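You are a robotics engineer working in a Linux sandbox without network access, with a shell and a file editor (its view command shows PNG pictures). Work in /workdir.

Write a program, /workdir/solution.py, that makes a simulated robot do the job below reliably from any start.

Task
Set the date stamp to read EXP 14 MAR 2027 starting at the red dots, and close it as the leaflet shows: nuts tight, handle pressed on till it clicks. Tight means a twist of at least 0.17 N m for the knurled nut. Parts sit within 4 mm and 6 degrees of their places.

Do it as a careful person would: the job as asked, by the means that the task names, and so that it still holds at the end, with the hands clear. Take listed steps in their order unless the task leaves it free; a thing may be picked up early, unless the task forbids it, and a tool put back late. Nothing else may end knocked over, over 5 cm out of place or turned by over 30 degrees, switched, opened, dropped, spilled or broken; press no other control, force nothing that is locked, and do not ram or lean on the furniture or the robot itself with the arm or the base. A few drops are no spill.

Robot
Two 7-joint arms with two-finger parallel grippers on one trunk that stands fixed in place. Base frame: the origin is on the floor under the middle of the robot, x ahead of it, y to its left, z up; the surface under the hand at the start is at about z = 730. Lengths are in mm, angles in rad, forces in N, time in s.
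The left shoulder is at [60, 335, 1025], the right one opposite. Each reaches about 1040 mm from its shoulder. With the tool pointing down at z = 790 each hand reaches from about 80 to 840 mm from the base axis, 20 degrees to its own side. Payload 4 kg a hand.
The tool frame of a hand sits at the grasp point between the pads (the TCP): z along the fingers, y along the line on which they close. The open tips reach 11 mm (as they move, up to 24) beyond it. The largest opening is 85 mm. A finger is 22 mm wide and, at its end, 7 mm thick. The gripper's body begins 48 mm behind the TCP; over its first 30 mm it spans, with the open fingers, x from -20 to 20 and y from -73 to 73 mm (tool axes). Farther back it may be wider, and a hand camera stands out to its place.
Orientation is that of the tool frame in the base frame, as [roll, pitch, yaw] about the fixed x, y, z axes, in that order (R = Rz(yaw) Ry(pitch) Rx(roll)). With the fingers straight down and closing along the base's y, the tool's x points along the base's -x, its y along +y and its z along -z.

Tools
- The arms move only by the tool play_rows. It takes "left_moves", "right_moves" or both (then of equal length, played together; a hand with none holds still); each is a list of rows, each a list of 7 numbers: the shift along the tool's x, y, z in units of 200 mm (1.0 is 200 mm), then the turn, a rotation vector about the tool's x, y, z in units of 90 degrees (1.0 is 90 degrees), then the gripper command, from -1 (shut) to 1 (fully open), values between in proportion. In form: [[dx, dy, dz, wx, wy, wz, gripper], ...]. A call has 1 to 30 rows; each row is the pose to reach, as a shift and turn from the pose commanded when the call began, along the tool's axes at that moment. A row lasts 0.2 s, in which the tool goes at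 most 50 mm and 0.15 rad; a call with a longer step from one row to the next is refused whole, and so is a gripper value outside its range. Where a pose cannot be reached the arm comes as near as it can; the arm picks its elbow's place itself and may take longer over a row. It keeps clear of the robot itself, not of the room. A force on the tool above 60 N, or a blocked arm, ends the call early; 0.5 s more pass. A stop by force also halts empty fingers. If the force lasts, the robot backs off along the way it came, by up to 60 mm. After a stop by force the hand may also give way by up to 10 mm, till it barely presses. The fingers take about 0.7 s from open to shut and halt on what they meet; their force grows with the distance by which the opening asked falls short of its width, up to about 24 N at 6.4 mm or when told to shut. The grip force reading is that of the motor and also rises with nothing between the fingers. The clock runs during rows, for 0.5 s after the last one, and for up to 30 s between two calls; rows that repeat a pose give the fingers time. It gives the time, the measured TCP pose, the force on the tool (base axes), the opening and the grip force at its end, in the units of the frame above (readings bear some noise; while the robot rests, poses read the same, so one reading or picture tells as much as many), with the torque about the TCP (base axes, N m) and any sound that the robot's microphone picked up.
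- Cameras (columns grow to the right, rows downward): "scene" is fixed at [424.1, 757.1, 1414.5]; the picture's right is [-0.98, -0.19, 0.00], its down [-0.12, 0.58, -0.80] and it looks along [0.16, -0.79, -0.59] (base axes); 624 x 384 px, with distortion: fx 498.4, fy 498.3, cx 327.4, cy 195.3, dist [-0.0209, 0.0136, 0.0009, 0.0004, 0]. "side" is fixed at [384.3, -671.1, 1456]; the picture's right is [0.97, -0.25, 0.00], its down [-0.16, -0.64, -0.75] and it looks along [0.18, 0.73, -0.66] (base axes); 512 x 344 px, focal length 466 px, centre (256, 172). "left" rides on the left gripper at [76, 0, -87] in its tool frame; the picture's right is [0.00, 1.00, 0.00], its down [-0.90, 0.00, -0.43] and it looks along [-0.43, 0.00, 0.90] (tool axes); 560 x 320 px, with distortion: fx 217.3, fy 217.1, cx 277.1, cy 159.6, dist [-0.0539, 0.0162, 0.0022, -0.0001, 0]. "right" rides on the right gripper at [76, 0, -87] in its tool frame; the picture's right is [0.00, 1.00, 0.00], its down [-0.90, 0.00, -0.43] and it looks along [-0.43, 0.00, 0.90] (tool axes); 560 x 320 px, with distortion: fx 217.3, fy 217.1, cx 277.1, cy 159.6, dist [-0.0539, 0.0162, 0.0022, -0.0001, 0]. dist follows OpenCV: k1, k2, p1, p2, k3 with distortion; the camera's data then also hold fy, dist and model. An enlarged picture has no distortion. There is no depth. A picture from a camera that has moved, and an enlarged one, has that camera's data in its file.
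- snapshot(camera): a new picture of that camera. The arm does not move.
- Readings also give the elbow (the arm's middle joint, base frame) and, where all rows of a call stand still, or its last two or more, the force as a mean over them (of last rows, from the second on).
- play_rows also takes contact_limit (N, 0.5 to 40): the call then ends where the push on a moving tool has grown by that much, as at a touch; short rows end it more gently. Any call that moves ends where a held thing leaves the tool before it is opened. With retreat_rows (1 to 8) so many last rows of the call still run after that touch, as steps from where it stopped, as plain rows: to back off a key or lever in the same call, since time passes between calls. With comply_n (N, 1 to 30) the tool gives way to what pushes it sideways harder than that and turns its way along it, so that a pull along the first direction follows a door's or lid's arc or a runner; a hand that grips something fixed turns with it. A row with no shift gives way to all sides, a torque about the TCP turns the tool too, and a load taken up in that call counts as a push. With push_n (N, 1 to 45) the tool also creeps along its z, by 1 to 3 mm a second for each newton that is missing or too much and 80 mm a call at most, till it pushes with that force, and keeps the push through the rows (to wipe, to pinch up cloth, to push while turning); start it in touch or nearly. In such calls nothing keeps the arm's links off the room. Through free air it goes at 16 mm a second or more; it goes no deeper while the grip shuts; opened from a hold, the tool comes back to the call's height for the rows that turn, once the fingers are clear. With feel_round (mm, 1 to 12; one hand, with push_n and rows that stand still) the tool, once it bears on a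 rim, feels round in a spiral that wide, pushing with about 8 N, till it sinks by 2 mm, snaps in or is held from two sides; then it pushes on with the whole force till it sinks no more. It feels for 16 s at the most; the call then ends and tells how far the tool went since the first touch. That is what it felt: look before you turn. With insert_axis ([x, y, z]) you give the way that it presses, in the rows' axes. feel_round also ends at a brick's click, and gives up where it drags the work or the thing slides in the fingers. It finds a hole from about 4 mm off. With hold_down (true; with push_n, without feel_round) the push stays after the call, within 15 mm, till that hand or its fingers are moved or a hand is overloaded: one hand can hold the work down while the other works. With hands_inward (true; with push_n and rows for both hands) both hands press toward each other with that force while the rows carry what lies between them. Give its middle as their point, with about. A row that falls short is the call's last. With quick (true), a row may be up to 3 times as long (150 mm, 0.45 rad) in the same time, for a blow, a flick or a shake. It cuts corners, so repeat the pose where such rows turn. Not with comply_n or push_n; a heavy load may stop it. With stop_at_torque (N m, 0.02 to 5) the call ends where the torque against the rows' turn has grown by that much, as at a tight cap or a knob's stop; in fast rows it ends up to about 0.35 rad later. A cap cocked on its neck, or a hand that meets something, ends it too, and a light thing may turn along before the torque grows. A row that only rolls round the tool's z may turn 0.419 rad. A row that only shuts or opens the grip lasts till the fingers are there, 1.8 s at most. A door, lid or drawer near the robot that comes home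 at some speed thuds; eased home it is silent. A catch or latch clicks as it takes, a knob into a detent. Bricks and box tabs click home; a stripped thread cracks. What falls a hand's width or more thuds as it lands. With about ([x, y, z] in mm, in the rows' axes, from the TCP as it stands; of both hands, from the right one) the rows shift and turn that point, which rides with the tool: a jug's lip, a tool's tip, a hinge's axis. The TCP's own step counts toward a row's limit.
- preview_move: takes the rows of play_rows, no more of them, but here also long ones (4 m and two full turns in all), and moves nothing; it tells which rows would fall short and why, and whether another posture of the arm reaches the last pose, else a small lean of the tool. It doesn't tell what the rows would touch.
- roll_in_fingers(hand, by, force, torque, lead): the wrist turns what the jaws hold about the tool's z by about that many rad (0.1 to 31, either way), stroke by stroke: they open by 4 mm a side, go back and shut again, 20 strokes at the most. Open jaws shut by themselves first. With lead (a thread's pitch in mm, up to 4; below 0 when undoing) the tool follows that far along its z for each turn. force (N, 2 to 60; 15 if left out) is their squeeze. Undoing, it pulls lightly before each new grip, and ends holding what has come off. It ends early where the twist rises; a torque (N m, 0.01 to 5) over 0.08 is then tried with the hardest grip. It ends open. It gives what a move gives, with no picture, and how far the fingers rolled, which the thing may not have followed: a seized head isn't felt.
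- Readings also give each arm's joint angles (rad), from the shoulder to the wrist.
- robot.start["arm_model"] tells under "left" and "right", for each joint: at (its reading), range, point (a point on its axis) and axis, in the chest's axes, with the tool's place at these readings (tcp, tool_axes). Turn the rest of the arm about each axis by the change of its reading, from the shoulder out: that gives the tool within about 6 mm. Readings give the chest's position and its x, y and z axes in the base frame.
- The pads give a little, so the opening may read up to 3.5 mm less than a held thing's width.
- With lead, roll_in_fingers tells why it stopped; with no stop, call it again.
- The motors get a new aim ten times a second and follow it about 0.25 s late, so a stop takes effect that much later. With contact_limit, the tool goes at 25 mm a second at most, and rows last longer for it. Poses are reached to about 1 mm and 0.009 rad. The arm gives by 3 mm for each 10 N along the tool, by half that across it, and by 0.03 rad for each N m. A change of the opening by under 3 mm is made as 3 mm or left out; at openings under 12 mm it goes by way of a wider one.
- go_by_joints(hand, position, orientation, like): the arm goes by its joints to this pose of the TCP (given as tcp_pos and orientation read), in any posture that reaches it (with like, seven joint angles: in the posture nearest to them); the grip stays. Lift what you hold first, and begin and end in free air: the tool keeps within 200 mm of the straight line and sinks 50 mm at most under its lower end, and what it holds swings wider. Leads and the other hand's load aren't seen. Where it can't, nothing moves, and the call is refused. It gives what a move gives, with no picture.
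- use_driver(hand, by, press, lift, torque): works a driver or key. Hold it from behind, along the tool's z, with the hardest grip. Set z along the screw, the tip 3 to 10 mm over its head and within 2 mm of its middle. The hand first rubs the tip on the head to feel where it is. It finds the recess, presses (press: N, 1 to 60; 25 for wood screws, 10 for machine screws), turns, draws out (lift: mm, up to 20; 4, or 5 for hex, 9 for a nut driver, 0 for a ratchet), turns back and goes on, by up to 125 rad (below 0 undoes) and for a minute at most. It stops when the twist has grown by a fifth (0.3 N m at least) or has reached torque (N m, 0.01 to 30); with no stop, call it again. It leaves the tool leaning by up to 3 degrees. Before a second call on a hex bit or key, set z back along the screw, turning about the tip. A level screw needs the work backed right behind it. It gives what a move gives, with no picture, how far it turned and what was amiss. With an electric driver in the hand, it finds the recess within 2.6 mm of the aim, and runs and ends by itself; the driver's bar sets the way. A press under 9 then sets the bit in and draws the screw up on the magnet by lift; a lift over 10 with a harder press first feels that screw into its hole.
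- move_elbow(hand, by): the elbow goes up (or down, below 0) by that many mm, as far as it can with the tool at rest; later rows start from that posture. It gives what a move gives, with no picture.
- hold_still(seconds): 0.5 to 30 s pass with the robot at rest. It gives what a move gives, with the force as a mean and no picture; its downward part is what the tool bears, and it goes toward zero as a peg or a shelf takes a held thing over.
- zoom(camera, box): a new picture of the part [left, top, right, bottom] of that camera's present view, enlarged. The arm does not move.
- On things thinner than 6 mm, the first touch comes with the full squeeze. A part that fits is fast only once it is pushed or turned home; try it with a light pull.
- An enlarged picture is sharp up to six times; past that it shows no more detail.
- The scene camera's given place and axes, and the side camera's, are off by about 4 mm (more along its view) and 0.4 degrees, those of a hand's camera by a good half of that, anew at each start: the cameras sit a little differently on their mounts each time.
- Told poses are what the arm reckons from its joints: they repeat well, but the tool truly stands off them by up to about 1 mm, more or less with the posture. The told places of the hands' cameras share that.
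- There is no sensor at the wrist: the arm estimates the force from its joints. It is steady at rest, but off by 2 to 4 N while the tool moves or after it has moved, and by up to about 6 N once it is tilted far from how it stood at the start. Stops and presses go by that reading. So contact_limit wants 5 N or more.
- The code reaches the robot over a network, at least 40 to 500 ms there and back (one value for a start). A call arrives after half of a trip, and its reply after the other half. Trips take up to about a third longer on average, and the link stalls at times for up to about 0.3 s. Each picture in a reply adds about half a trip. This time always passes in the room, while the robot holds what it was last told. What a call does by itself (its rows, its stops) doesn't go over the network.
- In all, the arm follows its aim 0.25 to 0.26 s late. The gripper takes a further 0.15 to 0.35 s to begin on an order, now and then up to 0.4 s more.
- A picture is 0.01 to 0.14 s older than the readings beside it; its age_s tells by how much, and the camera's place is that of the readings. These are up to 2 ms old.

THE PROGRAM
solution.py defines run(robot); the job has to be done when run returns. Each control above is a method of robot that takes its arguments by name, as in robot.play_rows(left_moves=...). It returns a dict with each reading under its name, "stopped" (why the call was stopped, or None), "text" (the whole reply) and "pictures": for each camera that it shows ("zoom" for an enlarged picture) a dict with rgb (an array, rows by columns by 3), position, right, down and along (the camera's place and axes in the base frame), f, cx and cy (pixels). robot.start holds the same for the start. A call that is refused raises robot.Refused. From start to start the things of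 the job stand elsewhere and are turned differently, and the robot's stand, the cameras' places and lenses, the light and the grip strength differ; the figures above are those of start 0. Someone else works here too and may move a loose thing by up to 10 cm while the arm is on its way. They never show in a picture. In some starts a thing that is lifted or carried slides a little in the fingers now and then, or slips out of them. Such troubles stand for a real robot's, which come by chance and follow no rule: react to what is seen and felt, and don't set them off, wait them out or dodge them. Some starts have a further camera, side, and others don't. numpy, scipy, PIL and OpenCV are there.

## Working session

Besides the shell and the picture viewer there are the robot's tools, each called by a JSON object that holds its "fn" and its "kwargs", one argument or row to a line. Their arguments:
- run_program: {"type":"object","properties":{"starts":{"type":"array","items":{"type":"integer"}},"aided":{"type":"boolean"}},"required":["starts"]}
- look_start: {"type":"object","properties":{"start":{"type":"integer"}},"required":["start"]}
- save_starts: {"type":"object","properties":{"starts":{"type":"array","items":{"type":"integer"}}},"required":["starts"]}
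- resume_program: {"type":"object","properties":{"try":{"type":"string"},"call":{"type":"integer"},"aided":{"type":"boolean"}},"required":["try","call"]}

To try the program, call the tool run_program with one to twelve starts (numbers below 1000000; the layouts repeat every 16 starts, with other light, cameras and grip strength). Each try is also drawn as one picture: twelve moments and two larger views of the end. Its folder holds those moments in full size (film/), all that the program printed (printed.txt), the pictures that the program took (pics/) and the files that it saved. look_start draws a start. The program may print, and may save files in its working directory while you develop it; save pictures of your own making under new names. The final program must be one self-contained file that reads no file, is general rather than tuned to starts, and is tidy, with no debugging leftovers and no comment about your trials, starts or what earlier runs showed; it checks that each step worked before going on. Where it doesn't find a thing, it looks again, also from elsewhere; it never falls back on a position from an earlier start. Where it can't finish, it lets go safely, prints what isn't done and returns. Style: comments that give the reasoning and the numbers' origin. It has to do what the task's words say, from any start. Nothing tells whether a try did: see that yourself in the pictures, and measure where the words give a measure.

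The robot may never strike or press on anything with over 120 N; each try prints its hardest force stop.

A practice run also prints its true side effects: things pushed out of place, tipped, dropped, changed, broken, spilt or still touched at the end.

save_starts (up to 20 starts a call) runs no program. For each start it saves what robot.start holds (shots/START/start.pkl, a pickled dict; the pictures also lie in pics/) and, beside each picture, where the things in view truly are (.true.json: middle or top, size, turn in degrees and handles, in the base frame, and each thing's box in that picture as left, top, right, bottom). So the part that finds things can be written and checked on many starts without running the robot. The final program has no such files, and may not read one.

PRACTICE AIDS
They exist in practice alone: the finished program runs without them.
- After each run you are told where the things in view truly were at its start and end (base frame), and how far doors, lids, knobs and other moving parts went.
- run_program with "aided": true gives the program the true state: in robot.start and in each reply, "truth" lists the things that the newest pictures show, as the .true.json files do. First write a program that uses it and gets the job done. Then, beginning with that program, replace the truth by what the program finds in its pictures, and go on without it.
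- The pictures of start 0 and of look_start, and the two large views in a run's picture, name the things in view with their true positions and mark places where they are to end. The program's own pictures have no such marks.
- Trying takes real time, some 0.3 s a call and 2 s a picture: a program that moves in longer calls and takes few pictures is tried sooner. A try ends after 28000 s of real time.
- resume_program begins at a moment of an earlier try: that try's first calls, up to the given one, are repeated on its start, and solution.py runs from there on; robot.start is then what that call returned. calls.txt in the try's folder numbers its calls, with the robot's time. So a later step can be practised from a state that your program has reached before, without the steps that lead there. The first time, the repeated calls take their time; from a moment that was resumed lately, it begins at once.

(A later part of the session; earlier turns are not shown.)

```bash
cd /workdir && cat src/70_bench.py src/50_finding.py
```

```text
# ---------------------------------------------------------------- moving about and looking

MARGIN = 2.5                     # kept from loose things, whose places are known to about 2 mm


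class Bench:
    """The two arms and what is known of the work: the frame, the loose things and those fitted."""

    def __init__(self, robot):
        self.link = Link(robot)
        self.arms = [Arm(self.link, "left"), Arm(self.link, "right")]
        self.active = None            # one arm works at a time while the other waits in its parking place
        self.frame = None
        self.things, self.fitted = [], []
        self.margin = MARGIN

    def by_turn(self):
        """The arms, the one that is at work first."""
        return sorted(self.arms, key=lambda arm: arm is not self.active)

    def unbar(self):
        for arm in self.arms:
            arm.barred = []

    def room(self):
        """What the whole arm has to keep clear of."""
        if self.frame is not None:
            return [Box(self.frame, (-1500, WALL, -800), (1500, WALL + 200, 1200)), leaflet(self.frame, 6),
                    Box(np.eye(4), (-200, -450, 0), (140, 450, 1080))]                 # the robot's own trunk
        # nothing is seen yet: stay above the leaflet's height, and go out no farther than to park or turn round
        left, right = (max(540, abs(arm.start[1, 3]) + 170) for arm in self.arms)
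        return [Box(np.eye(4), *corners) for corners in (((150, -900, 0), (1500, 900, START_HEIGHT + 280)),
                                                         ((-500, left, 0), (1500, 1500, 2000)),
                                                         ((-500, -1500, 0), (1500, -right, 2000)))]

    def obstacles(self, but=()):
        """What the fingers have to keep clear of, the table first."""
        return [Box(self.frame, (-700, -500, -200), (700, 600, TABLE + 1.5)),
                Box(self.frame, (*BOARD_SIZE[0], TABLE), (*BOARD_SIZE[1], BOARD + 1.5)),
                *stamp_frame(self.frame, 1.5), *self.room(),
                *(box for thing in self.fitted for box in thing.boxes()),
                *(box for thing in self.things if thing not in but for box in thing.boxes(self.margin))]

    def skyline(self):
        """What to stay above on the way: the height of a standing block anywhere, and all that is taller."""
        if self.frame is None:
            return self.room()
        top = self.frame[2, 3] + BOARD + 38
        return [Box(np.eye(4), (100, -900, 0), (1500, 900, top)), *self.room(),
                *(box for box in stamp_frame(self.frame, 5)[1:3]),
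                *(box for thing in self.things + self.fitted for box in thing.boxes(4)
                  if carry(box.pose, shell(-box.half, box.half, 1e3))[:, 2].max() > top)]

    def parking(self, arm):
        return shift(370, arm.side * 400, START_HEIGHT + 440) @ aimed(180 + arm.side * 10, 0)

    def park(self, arm):
        if not self.go(arm, self.parking(arm)):
            raise Blocked(f"the {arm.name} arm found no clear way to its parking place")
        self.active = None

    def unfold(self, arm):
        """An arm may start with its shoulder turned over, by half a turn of the first and the third joint.
        In the parking place the upper arm stands upright, so there both can turn back while the hand stays."""
        joints, parked = arm.read("joint angles"), arm.posture(self.parking(arm))
        if abs(joints[0]) > np.pi / 2:
            turned_over = parked + (joints[0] - parked[0]) * np.array([1, 0, 1, 0, 0, 0, 0])
            arm.swing(arm.forward(turned_over)[0], turned_over)

    def travel(self, arm, goal):
        """Set this arm to work and bring it to a pose in free air."""
        if self.active not in (None, arm):
            self.park(self.active)
        self.active = arm
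        if not self.go(arm, goal):
            arm.barred.append(goal)
            raise Blocked(f"the {arm.name} arm found no clear way")

    def go(self, arm, goal):
        """Go to a pose by the joints; returns whether there was a way. A swing dips as the wrist turns,
        so a low hand that finds none first rises in a straight line."""
        for rise in (False, True):
            if rise and arm.now[2, 3] < START_HEIGHT + 200:
                arm.line(arm.above(arm.now, 50))
            for route in self.routes(arm, goal):
                try:
                    for t, joints in route:
                        arm.swing(t, joints)
                    return True
                except self.link.robot.Refused as refusal:  #DBG
                    self.link.log("refused", refusal)  #DBG
                    continue  #DBG
                except self.link.robot.Refused:
                    continue
        return False

    def routes(self, arm, goal):
        """The clear ways from where the arm is to a pose, as poses with their joint angles. First comes the direct one,
        then those over ever more and higher poses. A load stays over the table, so away from the parking place."""
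        boxes = self.skyline()
        poses = [arm.above(arm.now, 50), arm.above(arm.now, 150), self.parking(arm),
                 arm.above(goal, 150), arm.above(goal, 50), goal]
        costs = (1, 2.2, 6, 2.2, 1)
        postures = [arm.posture(t) for t in poses]

        @lru_cache(maxsize=None)
        def room(joints):
            return clearance(arm.outline(np.array(joints), arm.width), boxes)

        def clear(a, b):
            # the ends have been checked against the things themselves, and may lie lower
            least = min(0, room(tuple(a)) - 1, room(tuple(b)) - 1)
            return all(room(tuple(joints)) >= least for joints in np.linspace(a, b, int(np.abs(b - a).max() / 0.06) + 2))

        stops = [k for k in range(5) if postures[k] is not None and room(tuple(postures[k])) >= 0 and not (k == 2 and arm.held)]
        choices = [choice for count in range(6) for choice in combinations(stops, count) if postures[5] is not None]
        for choice in sorted(choices, key=lambda choice: sum(costs[k] for k in choice)):
            way = [arm.read("joint angles")] + [postures[k] for k in (*choice, 5)]
            if all(map(clear, way, way[1:])):
                yield [(poses[k], postures[k]) for k in (*choice, 5)]

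    def go_look(self, point, distance, arm=None, yaw=0, tilt=15):
        """Bring a camera to this distance from a point, as nearly as can be with the given tilt and yaw
        (from facing away from the shoulder); at tilt 15 it looks straight down. Returns the arm."""
        views = []
        for other, turned, tilted, farther in product([arm] if arm else self.arms, range(-150, 180, 30),
                                                      range(-5, 60, 10), (0, 60)):
            away = np.degrees(np.arctan2(*(point - other.shoulder)[1::-1]))
            axes = aimed(30 * round(away / 30) + 180 + turned, tilted)
            sight = carry(axes, (-np.sin(rad(15)), 0, np.cos(rad(15))))      # the middle of the view above the fingers
            t = shift(*point - (distance + farther) * sight - carry(axes, CAMERA)) @ axes
            cost = abs(tilted - tilt) + abs(turned - yaw) / 6 + farther / 4 + 14 * (self.active not in (None, other))
            views.append((cost + other.stretch(t) / 1000, other, t))
        for _, other, t in sorted(views, key=lambda view: view[0]):
            joints = other.posture(t, REACH - 10)
            if joints is not None and clearance(other.outline(joints, other.width), self.skyline()) > 5:
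                try:
                    self.travel(other, t)
                    return other
                except Blocked:
                    continue
        raise Missed("a place on the board cannot be looked at")

    def find_frame(self):
        """Find the frame, then learn from several views of it how each hand's camera really sits."""
        for arm in self.arms:
            arm.slide((0, 0, START_HEIGHT + 420 - arm.now[2, 3]), 40)
        for arm in self.arms:
            self.unfold(arm)
            self.park(arm)
        for x, y in ((640, 0), (640, 220), (640, -220), (450, 0)):
            point = np.array([x, y, START_HEIGHT + 30])
            picture = self.go_look(point, 460, tilt=25).picture(point, 430)
            self.frame = find_frame(picture, point[2])
            if self.frame is not None:
                break
        else:
            raise Trouble("the stamp's frame was not found")
        views, found = {arm: [] for arm in self.by_turn()}, []
        for arm, pictures in views.items():
            # opposite turns tell the camera's offset from the frame's place, opposite tilts tell the heights
            for distance, yaw, tilt in ((200, -90, 45), (290, -30, 15), (170, 30, 15), (200, 90, 45)):
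                self.go_look(at(self.frame), distance, arm, yaw, tilt)
                pictures += [arm.picture(carry(self.frame, (x, 0, 10)), span) for x, span in ((0, 170), (-85, 85), (85, 85))]
            self.frame, share = fit_edges(pictures, FRAME_EDGES, self.frame, (5, 5, 8, 0, 0, 0.05),
                                          (6, 5, 3, 2, 1, 1, 0.7), calibrate=arm)
            self.link.log("frame", arm.name, at(self.frame).round(2), np.degrees(heading(self.frame)).round(2), share, (six(arm.mount) * (1, 1, 1, 1e3, 1e3, 1e3)).round(2))  #DBG
            if share < 0.5:
                raise Trouble(f"the frame does not look as it should to the {arm.name} camera")
            found.append(self.frame)
        # each arm has its own errors, so the mean counts, and both cameras are made to agree on its height
        self.frame = found[0] @ nudge(six(inv(found[0]) @ found[1]) / 2)
        for arm, pictures in views.items():
            fit_edges(pictures, FRAME_EDGES, self.frame, (2, 2, 0, 0, 0, 0.01), (2.5, 1.5, 1, 0.7), calibrate=arm)

    def take_stock(self, pictures):
        """Bring the list of loose things up to date with these pictures."""
        found = find_things(pictures, self.frame, self.fitted)

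        def gone(old):
            votes, area = sum(np.ravel(picture.overlap(old.kind.matt(old.pose), old.pose[None], picture.votes)) for picture in pictures)
            # near the board's edge the height may have been mistaken, so only the place on the table counts
            return (any(gap(level(old.pose, 0), level(new.pose, 0)) < 13 for new in found)
                    or showing(pictures, old.kind, old.pose) and votes < -0.3 * area)

        self.things = [old for old in self.things if not gone(old)] + found
        self.link.log("stock", *[f"{t.kind.name}{at(t.pose).round().astype(int).tolist()}/{np.degrees(lean(t.pose)):.0f}:{t.match:.2f}" for t in found])  #DBG
        return found

    def survey(self, places):
        """Look down on each of these places (x, y in the frame's axes) that is not yet well seen."""
        pictures = []
        for place in places:
            point = carry(self.frame, (*place, 0))
            patch = point + shell((-75, -75, 0), (75, 75, 0), 75)
            if not pictures or not np.any([picture.shows(patch) for picture in pictures], 0).all():
                pictures.append(self.go_look(point, 340).picture(point, 230))
        self.take_stock(pictures)

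    def survey_board(self, offset=0):
        rows = [[(x + offset, y + offset / 2) for y in (-150, -25, 100)] for x in (-270, -135, 0, 135, 270)]
        places = [place for k, row in enumerate(rows) for place in row[::(-1) ** k]]
        self.survey(places if gap(self.frame @ shift(-100), self.arms[self.active is self.arms[1]].now)
                    < gap(self.frame @ shift(100), self.arms[self.active is self.arms[1]].now) else places[::-1])


# ---------------------------------------------------------------- finding things

FLAT = (1, 1, 0, 0, 0, 1)             # a standing thing shifts sideways and turns about the vertical


def patches(picture, mask, z, least, most):
    """The middles at height z of the connected patches of a mask that are least to most mm^2 large."""
    count, _, stats, middles = cv2.connectedComponentsWithStats(mask.astype(np.uint8))
    points = picture.point(middles[1:count], z)
    areas = stats[1:count, cv2.CC_STAT_AREA] / picture.scale(points) ** 2
    order = np.argsort(-areas)
    return points[order][(least < areas[order]) & (areas[order] < most)]


def find_frame(picture, z):
    """The frame's pose, tried in every direction from each red spot, or None."""
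    poses = np.array([shift(*spot) @ turn(Z, rad(angle)) @ shift(94, side)
                      for spot in patches(picture, picture.votes[RED] > 0, z, 20, 260)
                      for angle in range(0, 360, 4) for side in (-12, 12)])
    if len(poses):
        votes, _ = picture.overlap(FRAME_SKIN, poses, picture.votes)
        t, _, match = fit_skin([(picture, picture.votes)], FRAME_SKIN, poses[votes.argmax()], (4, 4, 0, 0, 0, 0.04))
        if match > 0.45:
            return t
    return None


@lru_cache(maxsize=None)
def label_bank():
    """Every label at every turn of 5 degrees on 37 x 37 mm: (name, turn), pattern and the cells it covers."""
    keys, patterns, masks = [], [], []
    for name, label in LABELS.items():
        for angle in range(0, 360, 5):
            middle = (np.array(label.shape[::-1]) - 1) / 2
            warp = cv2.getRotationMatrix2D(tuple(middle), angle, 1)
            warp[:, 2] += 18 - middle
            mask = cv2.warpAffine(np.ones_like(label), warp, (37, 37)).ravel() > 0.7
            pattern = cv2.warpAffine(label, warp, (37, 37), borderMode=cv2.BORDER_REPLICATE).ravel()
            pattern = (pattern - pattern[mask].mean()) * mask
            keys.append((name, rad(angle)))
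            patterns.append(unit(pattern))
            masks.append(mask)
    return keys, np.array(patterns, np.float32), np.array(masks, np.float32)


def label_guesses(picture, frame):
    """Where labels may face up: for each place, the three best guesses of kind and pose."""
    top = frame @ shift(z=BOARD + 33)
    corners = carry(inv(top), picture.point(picture.size * np.array([(0, 0), (0, 1), (1, 0), (1, 1)]), top[2, 3]))
    low, high = np.maximum(corners.min(0)[:2], SEARCHED[0]), np.minimum(corners.max(0)[:2], SEARCHED[1])
    if (high - low).min() < 30:
        return
    # the picture as from straight above, 1 mm to a cell
    x, y = np.meshgrid(np.arange(low[0] - 18, high[0] + 18), np.arange(high[1] + 18, low[1] - 18, -1))
    points = carry(top, np.dstack([x, y, 0 * x]))
    image = picture.sample(picture.brightness(points[len(x) // 2, x.shape[1] // 2]), picture.pixels(points))
    # only where thin dark strokes lie on something bright is it worth comparing
    paper = cv2.morphologyEx(image, cv2.MORPH_CLOSE, np.ones((6, 6)))
    ink = cv2.blur(paper - image, (11, 11)) / (cv2.blur(paper, (11, 11)) + 10)
    grey = cv2.blur(picture.sample(picture.votes[GREY], picture.pixels(points)), (9, 9))
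    printed = picture.sample(picture.outline([leaflet(frame)]).astype(np.float32), picture.pixels(points)) > 0
    rows, columns = np.nonzero(((ink > 0.07) & (grey > 0.5) & picture.shows(points) & ~printed)[18:-18, 18:-18])
    if not len(rows):
        return
    keys, patterns, masks = label_bank()
    windows = np.lib.stride_tricks.sliding_window_view(image, (37, 37))[rows, columns].reshape(len(rows), -1)
    strength = np.sqrt(np.maximum(windows ** 2 @ masks.T - (windows @ masks.T) ** 2 / masks.sum(1), 1e3))
    scores, places = windows @ patterns.T / strength, points[rows + 18, columns + 18]
    while scores.max() > 0.55:
        near = np.linalg.norm(places - places[scores.max(1).argmax()], axis=1)
        guesses = []
        for _ in range(3):
            row, k = np.unravel_index(np.where(near[:, None] < 9, scores, 0).argmax(), scores.shape)
            name, angle = keys[k]
            guesses.append((BLOCKS[name], shift(*places[row] - 16.5 * Z) @ turn(Z, heading(frame) + angle)))
            scores[np.ix_(near < 9, [key[0] == name and np.cos(key[1] - angle) > 0.8 for key in keys])] = 0
        scores[near < 11] = 0
        yield guesses


def showing(pictures, kind, t):
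    """Whether the pictures together show all of a part; of the long plate, nearly all."""
    seen = np.any([picture.shows(carry(t, kind.balls[:, :3])) for picture in pictures], 0)
    return seen.mean() >= (0.85 if kind is PLATE else 1)


def find_blocks(pictures, frame):
    """The blocks whose labels face up."""
    found = []
    for picture in pictures:
        for guesses in label_guesses(picture, frame):
            t = guesses[0][1]
            if any(gap(t, thing.pose) < 11 for thing in found) or not showing([picture], *guesses[0]):
                continue
            # a block beside the board stands lower, so farther along the line of sight
            lower = picture.point(picture.pixels(at(t) + 16.5 * Z), frame[2, 3] + TABLE + 33) - 16.5 * Z
            drop = shift(*lower - at(t)) if floor(frame, lower) < frame[2, 3] + BOARD else np.eye(4)
            fits = [(kind, *fit_label([picture], kind, drop @ guess, (1, 1, 0, 0, 0, 0.07))) for kind, guess in guesses]
            # the 0 has no underline: only its place within the rim tells which way up it is
            kind, t, match = max(fits, key=lambda fit: fit[2] + 0.3 * likeness(picture, fit[0], fit[1][None])[0])
            if match > 0.86 and not any(gap(t, thing.pose) < 11 for thing in found):
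                found.append(Thing(kind, t, match))
    return found


# the colour by which each kind is spotted and the least and most mm^2 of it that it can show
SIGNS = ((RED, [HANDLE], 500, 3000), (BRASS, [WEDGE], 100, 1200), (DARK, [NUT], 170, 1100),
         (WOOD, TIPPED, 130, 1800), (GLASS, [PLATE], 1500, 9000))


def opened(votes, least=0.0):
    """Where the votes are for a colour, without specks and thin lines."""
    return cv2.morphologyEx((votes > least).astype(np.uint8), cv2.MORPH_OPEN, np.ones((3, 3)))


def find_things(pictures, frame, known):
    """All loose things that these pictures show, but for those known to be there."""
    found = [thing for thing in find_blocks(pictures, frame) if all(gap(thing.pose, old.pose) > 8 for old in known)]
    views = [(picture, picture.votes * ~picture.outline(stamp_frame(frame) + [leaflet(frame)], 1.5)) for picture in pictures]
    for picture, votes in views:       # the grey table is bluer than the mat, too
        votes[GLASS] *= on_board(frame, picture.point(np.indices(picture.size).T, frame[2, 3] + BOARD))

    def explain(thing):
        """A thing's pixels have no say about any other."""
        for picture, votes in views:
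            votes[:, picture.outline(thing.boxes(), 1.5)] = 0

    for thing in found + known:
        explain(thing)
    for (colour, kinds, least, most), (picture, votes) in product(SIGNS, views):
        # a bluish sheen on the mat can join up with the plate, so that is also spotted by its surest votes alone
        masks = [opened(votes[colour], sure) for sure in ((0.95, 0) if colour == GLASS else (0,))]
        z = frame[2, 3] + BOARD + kinds[0].half.min()
        for point in np.vstack([patches(picture, mask, z, least, most) for mask in masks]):
            place = carry(inv(frame), point)[:2]
            searched = (SEARCHED[0] < place).all() and (place < SEARCHED[1]).all()
            if searched and all(gap(shift(*point), thing.pose) > 12 for thing in found):
                thing = fit_part(views, kinds, [np.r_[point[:2], floor(frame, point)]])
                # the robot's dark foot shows beyond the table's edge, but a nut has something lighter all round it
                if thing and (colour != DARK or on_board(frame, point) or picture.sample(
                        picture.votes[BLACK], picture.pixels(circle(at(thing.pose), 19, 24)[:, :3])).mean() < -0.7):
                    found.append(thing)
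                    explain(thing)
    return found


def find_on_stamp(pictures, frame, fitted, kind):
    """A part of this kind that has dropped onto the stamp, or None. It may lie at any height there,
    which takes pictures from several sides."""
    colour, kinds, least, most = next(sign for sign in SIGNS if kind in sign[1] or kind.label is not None and sign[1] is TIPPED)
    alike = [box for thing in fitted if thing.kind is kind or colour in thing.kind.skin[:, 6] for box in thing.boxes()]
    alike += stamp_frame(frame)[3:] if colour == WOOD else []       # the cradle
    views = [(picture, picture.votes * ~picture.outline(alike + [leaflet(frame)], 1)) for picture in pictures]
    picture, votes = views[0]
    found = []
    for point in patches(picture, opened(votes[colour]), frame[2, 3] + TYPE_TOP, least, 1.3 * most):
        if on_frame(frame, point, 30):
            spots = [picture.point(picture.pixels(point), frame[2, 3] + z + 12) - 12 * Z for z in range(-18, 36, 5)]
            found.append(fit_part(views, [other for other in kinds if other.half[0] == kind.half[0]], spots))
    return max((thing for thing in found if thing and thing.match > 0.4), key=lambda thing: thing.match, default=None)


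def nut_pose(picture, t, before):
    """A nut's pose t, turned over if need be, as its outline is much the same either way round.
    The collar of a nut on its head shows from above as a ring some 15 % darker than the faces beside it.
    A nut on its side is taken to point as it did before."""
    over = t @ turn(X, np.pi)
    if not on_end(t):
        return t if t[:3, 2] @ before[:3, 2] > 0 else over
    middles = at(t) + cells((-2.5, -2.5, 6.5), (2.5, 2.5, 6.5), 0.4)[:, None]
    inner, ring, outer = (picture.sample(picture.rgb.mean(2), picture.pixels(middles + circle(0, radius, 24)[:, :3]))
                          for radius in COLLAR + np.array([-1.5, -0.1, 1.5]))
    darker = np.median(1 - ring / np.maximum(1, np.minimum(inner, outer)), axis=1).max()
    picture.arm.link.log("collar", round(float(darker), 3))  #DBG
    return t if (darker > 0.04) == (t[2, 2] < 0) else over


def wedge_pose(pictures, t):
    """How a wedge at about the pose t lies, and the share of its edges that fit. Its four faces are too alike
    in size for the colours' votes, so their outlines are tried."""
    bottom = t[2, 3] - WEDGE.settled(t)[2, 3]
    pixel, yaw = pictures[0].pixels(at(t) + (t[2, 3] - bottom) * Z), heading(t @ inv(WEDGE.settled(t)))
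    fits = []
    for (rest, edges), quarters in product(zip(WEDGE.rests, WEDGE.tops), range(4)):
        x, y, _ = pictures[0].point(pixel, bottom + 2 * rest[2, 3])
        guess = shift(x, y, bottom) @ turn(Z, yaw + quarters * np.pi / 2) @ rest
        fits.append(fit_edges(pictures, edges, guess, (2, 2, 2 * (len(pictures) > 1), 0, 0, 0.1), (3.5, 2, 1, 0.7)))
    pictures[0].arm.link.log("faces", np.array([fit[1] for fit in fits]).round(2).tolist())  #DBG
    return max(fits, key=lambda fit: fit[1])


def fit_part(views, kinds, spots):
    """The part of one of these kinds, lying in whichever way on one of the spots, that fits the votes best."""
    views = [view for view in views if view[0].shows(spots[0] + kinds[0].half[0] * np.array([X, -X, Y, -Y])).any()]
    if not views:
        return None
    fits = []
    for kind in kinds:
        size = kind.half.max()
        for rest in kind.rests:
            poses = np.array([shift(*spot) @ turn(Z, rad(angle)) @ rest for spot in spots for angle in range(0, 360, 10)])
            votes = sum(picture.overlap(kind.matt(rest), poses, votes)[0] for picture, votes in views)
            guess, spread = poses[votes.argmax()], (size / 3, min(size / 3, 8), 0, 0, 0, min(0.15, 8 / size))
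            fits.append((kind, *fit_skin(views, kind.matt(rest), guess, spread, level(guess @ inv(rest))[:3, :3], 7)))
    # shadows and reflections blur the outline, so a nut or wedge counts as tipped only if that fits clearly better
    kind, t, _, _ = max(fits, key=lambda fit: fit[2] * (1.2 if fit[0].tops and lean(fit[1]) < 0.1 else 1))
    if not showing([picture for picture, _ in views], kind, t):
        return None
    t, _, match = fit_skin(views, kind.matt(t), t, (1.5, 1.5, 0, 0, 0, 1.5 / kind.half.max()))
    return Thing(kind, t, match) if match > (0.4 if kind is PLATE else 0.2) else None
```

```bash
cd /workdir && cat src/90_job.py
```

```text
# ---------------------------------------------------------------- the job

TEXT = ["EXP", "1", "4", "MAR", "2", "0", "2", "7"]
PLATE_TOP = TYPE_TOP + 10
PITCH = 1.0                      # of the studs' thread; a nut takes about 6.5 turns from its start to the plate
SNUG, TIGHT = 0.2, 0.45           # N m. A weak grip slips at about 0.35, so only the first is sure to be felt.
TURN = 2 * np.pi


def round_about(step, far):
    """Sideways offsets to try at a hole: a honeycomb, from its middle outwards."""
    points = [step * (i * X + j * carry(turn(Z, np.pi / 3), X)) for i, j in product(range(-4, 5), repeat=2)]
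    return sorted((point for point in points if np.linalg.norm(point) < far), key=np.linalg.norm)


class Job(Handler):
    """The leaflet's steps."""

    def __init__(self, robot):
        super().__init__(robot)
        self.turned = dict.fromkeys(STUDS, 0.0)       # how far the nut on each stud has been turned
        self.target = None                            # the part of this step, as it is to sit in the stamp

    def see_frame(self, arm, point):
        """How far the frame is off its reckoned pose round a point, to this camera in this posture.
        That takes in the frame's play in its cradle and the errors of arm and camera, about 1 mm each."""
        things = [thing for thing in self.fitted if thing.kind is not PLATE]
        things += [Thing(arm.held.kind, arm.now @ arm.held.pose)] if arm.held else []
        frame, share = fit_edges([arm.picture(point, 130)], FRAME_EDGES, self.frame, (1, 1, 0, 0, 0, 0.003),
                                 (2.5, 1.5, 1, 0.8), hiders=[box for thing in things for box in thing.boxes()])
        self.link.log("local", (carry(frame @ inv(self.frame), point) - point).round(2), round(share, 2))  #DBG
        return frame @ inv(self.frame) if share > 0.42 else np.eye(4)

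    def line_up(self, kind, place):
        """Fetch a part and bring it over its place (in the frame's axes). Part and frame are measured from
        the same pose, so that the camera's errors cancel. Returns the arm, the tool's pose that puts the
        part there, and the opening to leave it."""
        goal = self.frame @ shift(*place)
        arm = self.fetch(kind, goal)
        reach = self.fit_for(arm, kind, arm.grasp, goal)
        if reach is None:
            raise Missed(f"something is now in the way of fitting the {kind.name}")
        tool, opening = reach
        self.target = Thing(kind, tool @ inv(arm.grasp.pose))
        self.travel(arm, raised(tool, LIFT))
        if not self.see_held(arm):
            raise Missed(f"the {kind.name} has slid in the fingers")
        return arm, self.see_frame(arm, at(goal)) @ self.target.pose @ inv(arm.held.pose), opening

    def lower(self, arm, tool, heights, entered, good, offsets):
        """Lower the held part towards the tool pose till it touches, taking aim anew at each of the heights.
        Under the height entered its place guides it, so after a touch there it goes on down from where it is.
        Where it sticks higher than good, lift it a little and try the next of the offsets (frame's axes)."""
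        for offset in offsets:
            aim = shift(*self.frame[:3, :3] @ offset) @ tool
            for height in heights:
                if arm.steer(raised(aim, height), 6, contact_limit=TOUCH)["stopped"]:
                    break
            else:
                arm.steer(raised(aim, -1.5), 3, contact_limit=TOUCH)
            before, proud = np.inf, arm.now[2, 3] - tool[2, 3]
            self.link.log("seat", (inv(self.frame)[:3, :3] @ (at(arm.now) - at(aim))).round(2), np.round(offset, 1))  #DBG
            while 2.5 < proud < min(entered, before - 0.7):
                arm.slide(-(proud + 1.5) * Z, 3, contact_limit=TOUCH)
                before, proud = proud, arm.now[2, 3] - tool[2, 3]
                self.link.log("follow", round(proud, 1))  #DBG
            if proud < good:
                return
            arm.slide(6 * Z)
            heights = [proud + 2.5] + [height for height in heights if height < proud]
        raise Missed(f"the {arm.held.kind.name} does not go into its place")

    def leave(self, arm, opening):
        self.let_go(arm, opening)
        self.fitted.append(self.target)

    def not_fitted(self, why):
        """Strike the part last left off the list of those fitted, to be looked for."""
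        thing = self.fitted.pop()
        self.lost_at = at(thing.pose)
        return Missed(f"the {thing.kind.name} {why}")

    def leave_in_slot(self, arm, tool, opening):
        """Let go of a part and see that it sits where the tool pose was to put it. The touch has told its height."""
        kind, goal = arm.held.kind, tool @ arm.held.pose
        self.leave(arm, opening)
        seen = refit([self.close_up(arm, kind, goal)], kind, goal, (2, 0.5, 0, 0, 0, 0), self.frame[:3, :3])
        self.link.log("check", seen and ((inv(self.frame)[:3, :3] @ (at(seen.pose) - at(goal))).round(2), round(seen.match, 2)))  #DBG
        if seen is None or gap(seen.pose, goal) > 4:
            raise self.not_fitted("does not sit in its place")

    def set_block(self, kind, x):
        """Lower a block into the slot 3.5 mm short of its place, then slide it up to its neighbour.
        Its foot has only 0.5 mm to spare between the ledges, and stops 4.5 mm too high on them."""
        arm, tool, opening = self.line_up(kind, (x, 0, TYPE_TOP - 16.5))
        self.lower(arm, tool, (34, 22, 14.5, 7.5), 0, 3,
                   [(3.5, y, 0) for y in (0, 0.5, -0.5)] + [(6, y, 0) for y in (0, 1, -1, 1.6, -1.6)])
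        along = self.frame[:3, 0]
        arm.slide(0.8 * Z + ((at(tool) - at(arm.now)) @ along - 1.2) * along, 2, contact_limit=TOUCH)
        self.link.log("slid", (inv(self.frame)[:3, :3] @ (at(arm.now) - at(tool))).round(2))  #DBG
        self.leave_in_slot(arm, tool, opening)

    def set_wedge(self, x):
        """Its tapered foot finds the gap along the slot. Across it there is 0.9 mm to spare, and a miss
        stops 13 mm too high, on the frame."""
        arm, tool, opening = self.line_up(WEDGE, (x, 0, TYPE_TOP - 14))
        self.lower(arm, tool, (31, 24, 17, 14.5), 11.5, 2.5,
                   [(dx, dy, 0) for dx in (0, -2.2, 2.2) for dy in (0, -0.9, 0.9, -1.7, 1.7)])
        arm.slide(0.3 * Z)
        self.leave_in_slot(arm, tool, opening)

    def set_plate(self):
        """Its holes pass the studs' thin tips easily, but have only 0.7 mm to spare from 10.5 mm above its place."""
        arm, tool, opening = self.line_up(PLATE, (0, 0, TYPE_TOP + 5))
        self.lower(arm, tool, (36, 26, 19, 13), 9, 2.5, round_about(0.9, 2.5))
        self.leave(arm, opening)

    def set_nut(self, x):
        """Lower a nut over the stud's plain tip (16 mm above its place) to the thread's start (6.5 mm), and run it
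        most of the way down. Once over the tip it is not lifted again: it could bind and take the frame along."""
        if self.target not in self.fitted:
            arm, tool, opening = self.line_up(NUT, (x, 0, PLATE_TOP + 6.5))
            self.lower(arm, tool, (30, 23, 18), 14.7, 14.7, round_about(1.2, 3.3))
            self.leave(arm, opening)
        self.screw(x, 5, SNUG)

    def go_over(self, place, opening):
        """Bring a hand over a place (frame's axes), as upright as its reach allows.
        Returns the arm and the tool's pose with the fingertips at that place."""
        point = carry(self.frame, place)
        for tilt, arm in product((0, 2, 3, 4, 8, 12), self.by_turn()):
            away = np.degrees(np.arctan2(*(point - arm.shoulder)[1::-1]))
            tool = backed(shift(*point) @ aimed(away + 180, tilt), fingertip(opening))
            if arm.posture(tool) is not None and arm.posture(raised(tool, 25)) is not None:
                self.travel(arm, raised(tool, 25))
                arm.set_fingers(opening)
                self.link.log("over", arm.name, place, tilt)  #DBG
                return arm, self.see_frame(arm, point) @ tool
        raise Trouble("the stamp is out of reach")

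    def screw(self, x, most, torque):
        """Turn the nut on a stud till it has made most turns in all or takes this torque; returns whether it does.
        With their tips 4 mm over the plate the pads cover the nut all its way down."""
        arm, tool = self.go_over((x, 0, PLATE_TOP + 4), 34)
        tips, stops = carry(tool, fingertip(34) * Z), 0
        # noise can look like a twist, so a stop counts only if the fingers are stopped again at once
        while stops < 2 and self.turned[x] < most * TURN - 0.2:
            aim = shift(*tips - carry(arm.now, fingertip(34) * Z)) @ arm.now
            if gap(aim, arm.now) > 1 and arm.steer(aim, 5, contact_limit=TOUCH)["stopped"]:
                rolled, why = 0, "the fingers do not get round it"
            else:
                rolled, why = arm.roll(min(2 * TURN, most * TURN - self.turned[x]), torque, PITCH)
            self.turned[x] += rolled
            self.link.log("rolled", x, torque, rolled, round(self.turned[x] / TURN, 2), why[:60])  #DBG
            if why and not re.search("twist|too hard", why):
                raise Missed(f"a nut cannot be turned: {why}") if self.turned[x] else self.not_fitted("is not on its stud")
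            stops = 0 if not why else stops + 1 if rolled < 1.5 else 1
        arm.slide(25 * Z, 10)
        if stops == 2 and self.turned[x] < 4 * TURN:
            raise Missed("a nut sticks before it has reached the plate")
        return stops == 2

    def tighten(self):
        """Tighten the nuts by turns, as one nut drawn down alone would lever the plate up at the other:
        first till each takes more than the 0.17 N m asked for, then as much harder as the grip allows."""
        for x in STUDS[::-1]:
            if not self.screw(x, max(11, self.turned[x] / TURN + 1), SNUG):
                raise Trouble("a nut does not come tight")
        for x in STUDS[::-1]:
            self.screw(x, self.turned[x] / TURN + 1.25, TIGHT)

    def set_handle(self):
        """Lower the handle over the pin (16 mm above its place) till it rests, 1.4 mm short of home. Then press
        on its top with the shut fingers, ever harder till it clicks; push fits take up to 45 N."""
        if self.target not in self.fitted:
            arm, tool, opening = self.line_up(HANDLE, (0, 0, PLATE_TOP + 34.5))
            self.link.sounds = []
            self.lower(arm, tool, (30, 24, 19), 14, 10, round_about(1.2, 3.3))
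            self.leave(arm, opening)
        arm, tool = self.go_over((0, 0, PLATE_TOP + 69), 0)
        arm.steer(raised(tool, 14), contact_limit=TOUCH)
        # the arm gives, so its aim has to lie well under the top for a touch to be felt
        if not arm.steer(raised(tool, -12), 2, contact_limit=TOUCH)["stopped"]:
            raise self.not_fitted("does not stand on the pin")
        for force in (15, 25, 35, 45):
            if not self.clicked():
                arm.play([arm.order] * 8, push_n=force)
                self.link.log("pressed", force, round(arm.now[2, 3] - tool[2, 3], 1))  #DBG
        arm.slide(30 * Z, 10)
        if not self.clicked():
            raise Missed("the handle did not click")

    def clicked(self):
        return any("snap" in sound or "click" in sound for sound in self.link.sounds)

    def look_round(self):
        self.find_frame()
        self.survey_board()

    def steps(self):
        """What is to be done, in the leaflet's order."""
        steps, end = [("finding the parts", self.look_round)], -SLOT_END + 0.3
        for name in TEXT:
            half = BLOCKS[name].half[0]
            steps.append((f"the block {name}", partial(self.set_block, BLOCKS[name], end + half)))
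            end += 2 * half
        steps += [("the wedge", partial(self.set_wedge, (end + SLOT_END) / 2)), ("the plate", self.set_plate)]
        steps += [(f"the {which} nut", partial(self.set_nut, x)) for which, x in zip(("first", "second"), STUDS)]
        return steps + [("tightening the nuts", self.tighten), ("the handle", self.set_handle)]

    def attempt(self, step):
        """Do a step, backing off and starting it afresh after each miss."""
        self.misses, self.target = [], None
        self.unbar()
        for tries in range(10):
            try:
                if tries:
                    self.back_off()
                return step()
            except (Missed, self.link.robot.Refused) as miss:
                print(f"Setback: {miss}.")
                self.link.log("MISSED", miss)  #DBG
        raise Trouble("ten tries did not do it")

    def stand_clear(self):
        """Put down what is held and take the hand at work away."""
        with suppress(Trouble, self.link.robot.Refused):
            self.back_off()
        with suppress(Trouble, self.link.robot.Refused):
            if self.active:
                self.park(self.active)
#DBG<

    def checkpoint(self, done):
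        import pickle
        robot, logf = self.link.robot, self.link.logf
        self.link.robot = self.link.logf = None
        names = {id(k): n for n, k in KINDS.items()}
        state = dict(done=done, turned=self.turned, calls=self.link.calls, frame=self.frame, active=self.active and self.active.name,
                     arms=[{k: v for k, v in vars(a).items() if k not in ("link", "held", "grasp")} for a in self.arms],
                     things=[(names[id(t.kind)], t.pose) for t in self.things], fitted=[(names[id(t.kind)], t.pose) for t in self.fitted])
        pickle.dump(state, open(f"ck{done:02d}.pkl", "wb"))
        self.link.robot, self.link.logf = robot, logf
        self.link.log(f"== done {done} at call {self.link.calls}")


KINDS = {**BLOCKS, "t14": TIPPED[0], "t28": TIPPED[1], "wedge": WEDGE, "nut": NUT, "handle": HANDLE, "plate": PLATE}


def restore(robot, file=None):
    import pickle, glob
    if file is None:      # the checkpoint whose hands stand where the robot's do
        def far(f):
            s = pickle.load(open(f, "rb"))
            return sum(np.linalg.norm(at(a["order"]) - robot.start[a["name"] + "_tcp_pos"]) for a in s["arms"])
        file = min([f for r in open("/workdir/resume.txt").read().split() for f in glob.glob(f"/workdir/runs/{r}/ck*.pkl")], key=far)
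    s = pickle.load(open(file, "rb"))
    job = Job.__new__(Job)
    job.link = Link(robot)
    job.link.calls = s["calls"]
    job.arms = []
    for a in s["arms"]:
        arm = Arm.__new__(Arm)
        vars(arm).update(dict(aloft=0), **a)
        vars(arm).update(barred=[], link=job.link, held=None, grasp=None)
        job.arms.append(arm)
    job.frame, job.lost_at, job.misses, job.margin, job.lay = s["frame"], None, [], MARGIN, None
    job.turned = s.get("turned", dict.fromkeys(STUDS, 0.0))
    job.active = next((a for a in job.arms if a.name == s["active"]), None)
    job.things, job.fitted = ([Thing(KINDS[n], t) for n, t in s[k]] for k in ("things", "fitted"))
    job.link.log("restored", file)
    return job, s["done"]
#DBG>


def run(robot):
    job, done = restore(robot) if robot.start["clock"] > 0 else (None, -1)  #DBG
    if job is None:  #DBG
        job = Job(robot)  #DBG
    job = Job(robot)  #FINAL
    steps = job.steps()
    total, steps = len(steps), steps[done + 1:]  #DBG
    try:
        while steps:
            job.attempt(steps[0][1])
            steps.pop(0)
            job.checkpoint(total - len(steps) - 1)  #DBG
        print("The stamp is set to EXP 14 MAR 2027 and closed.")
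    except Trouble as trouble:
        print(f"Stopped: {trouble}. Not done: {', '.join(name for name, _ in steps)}.")
    job.stand_clear()
```

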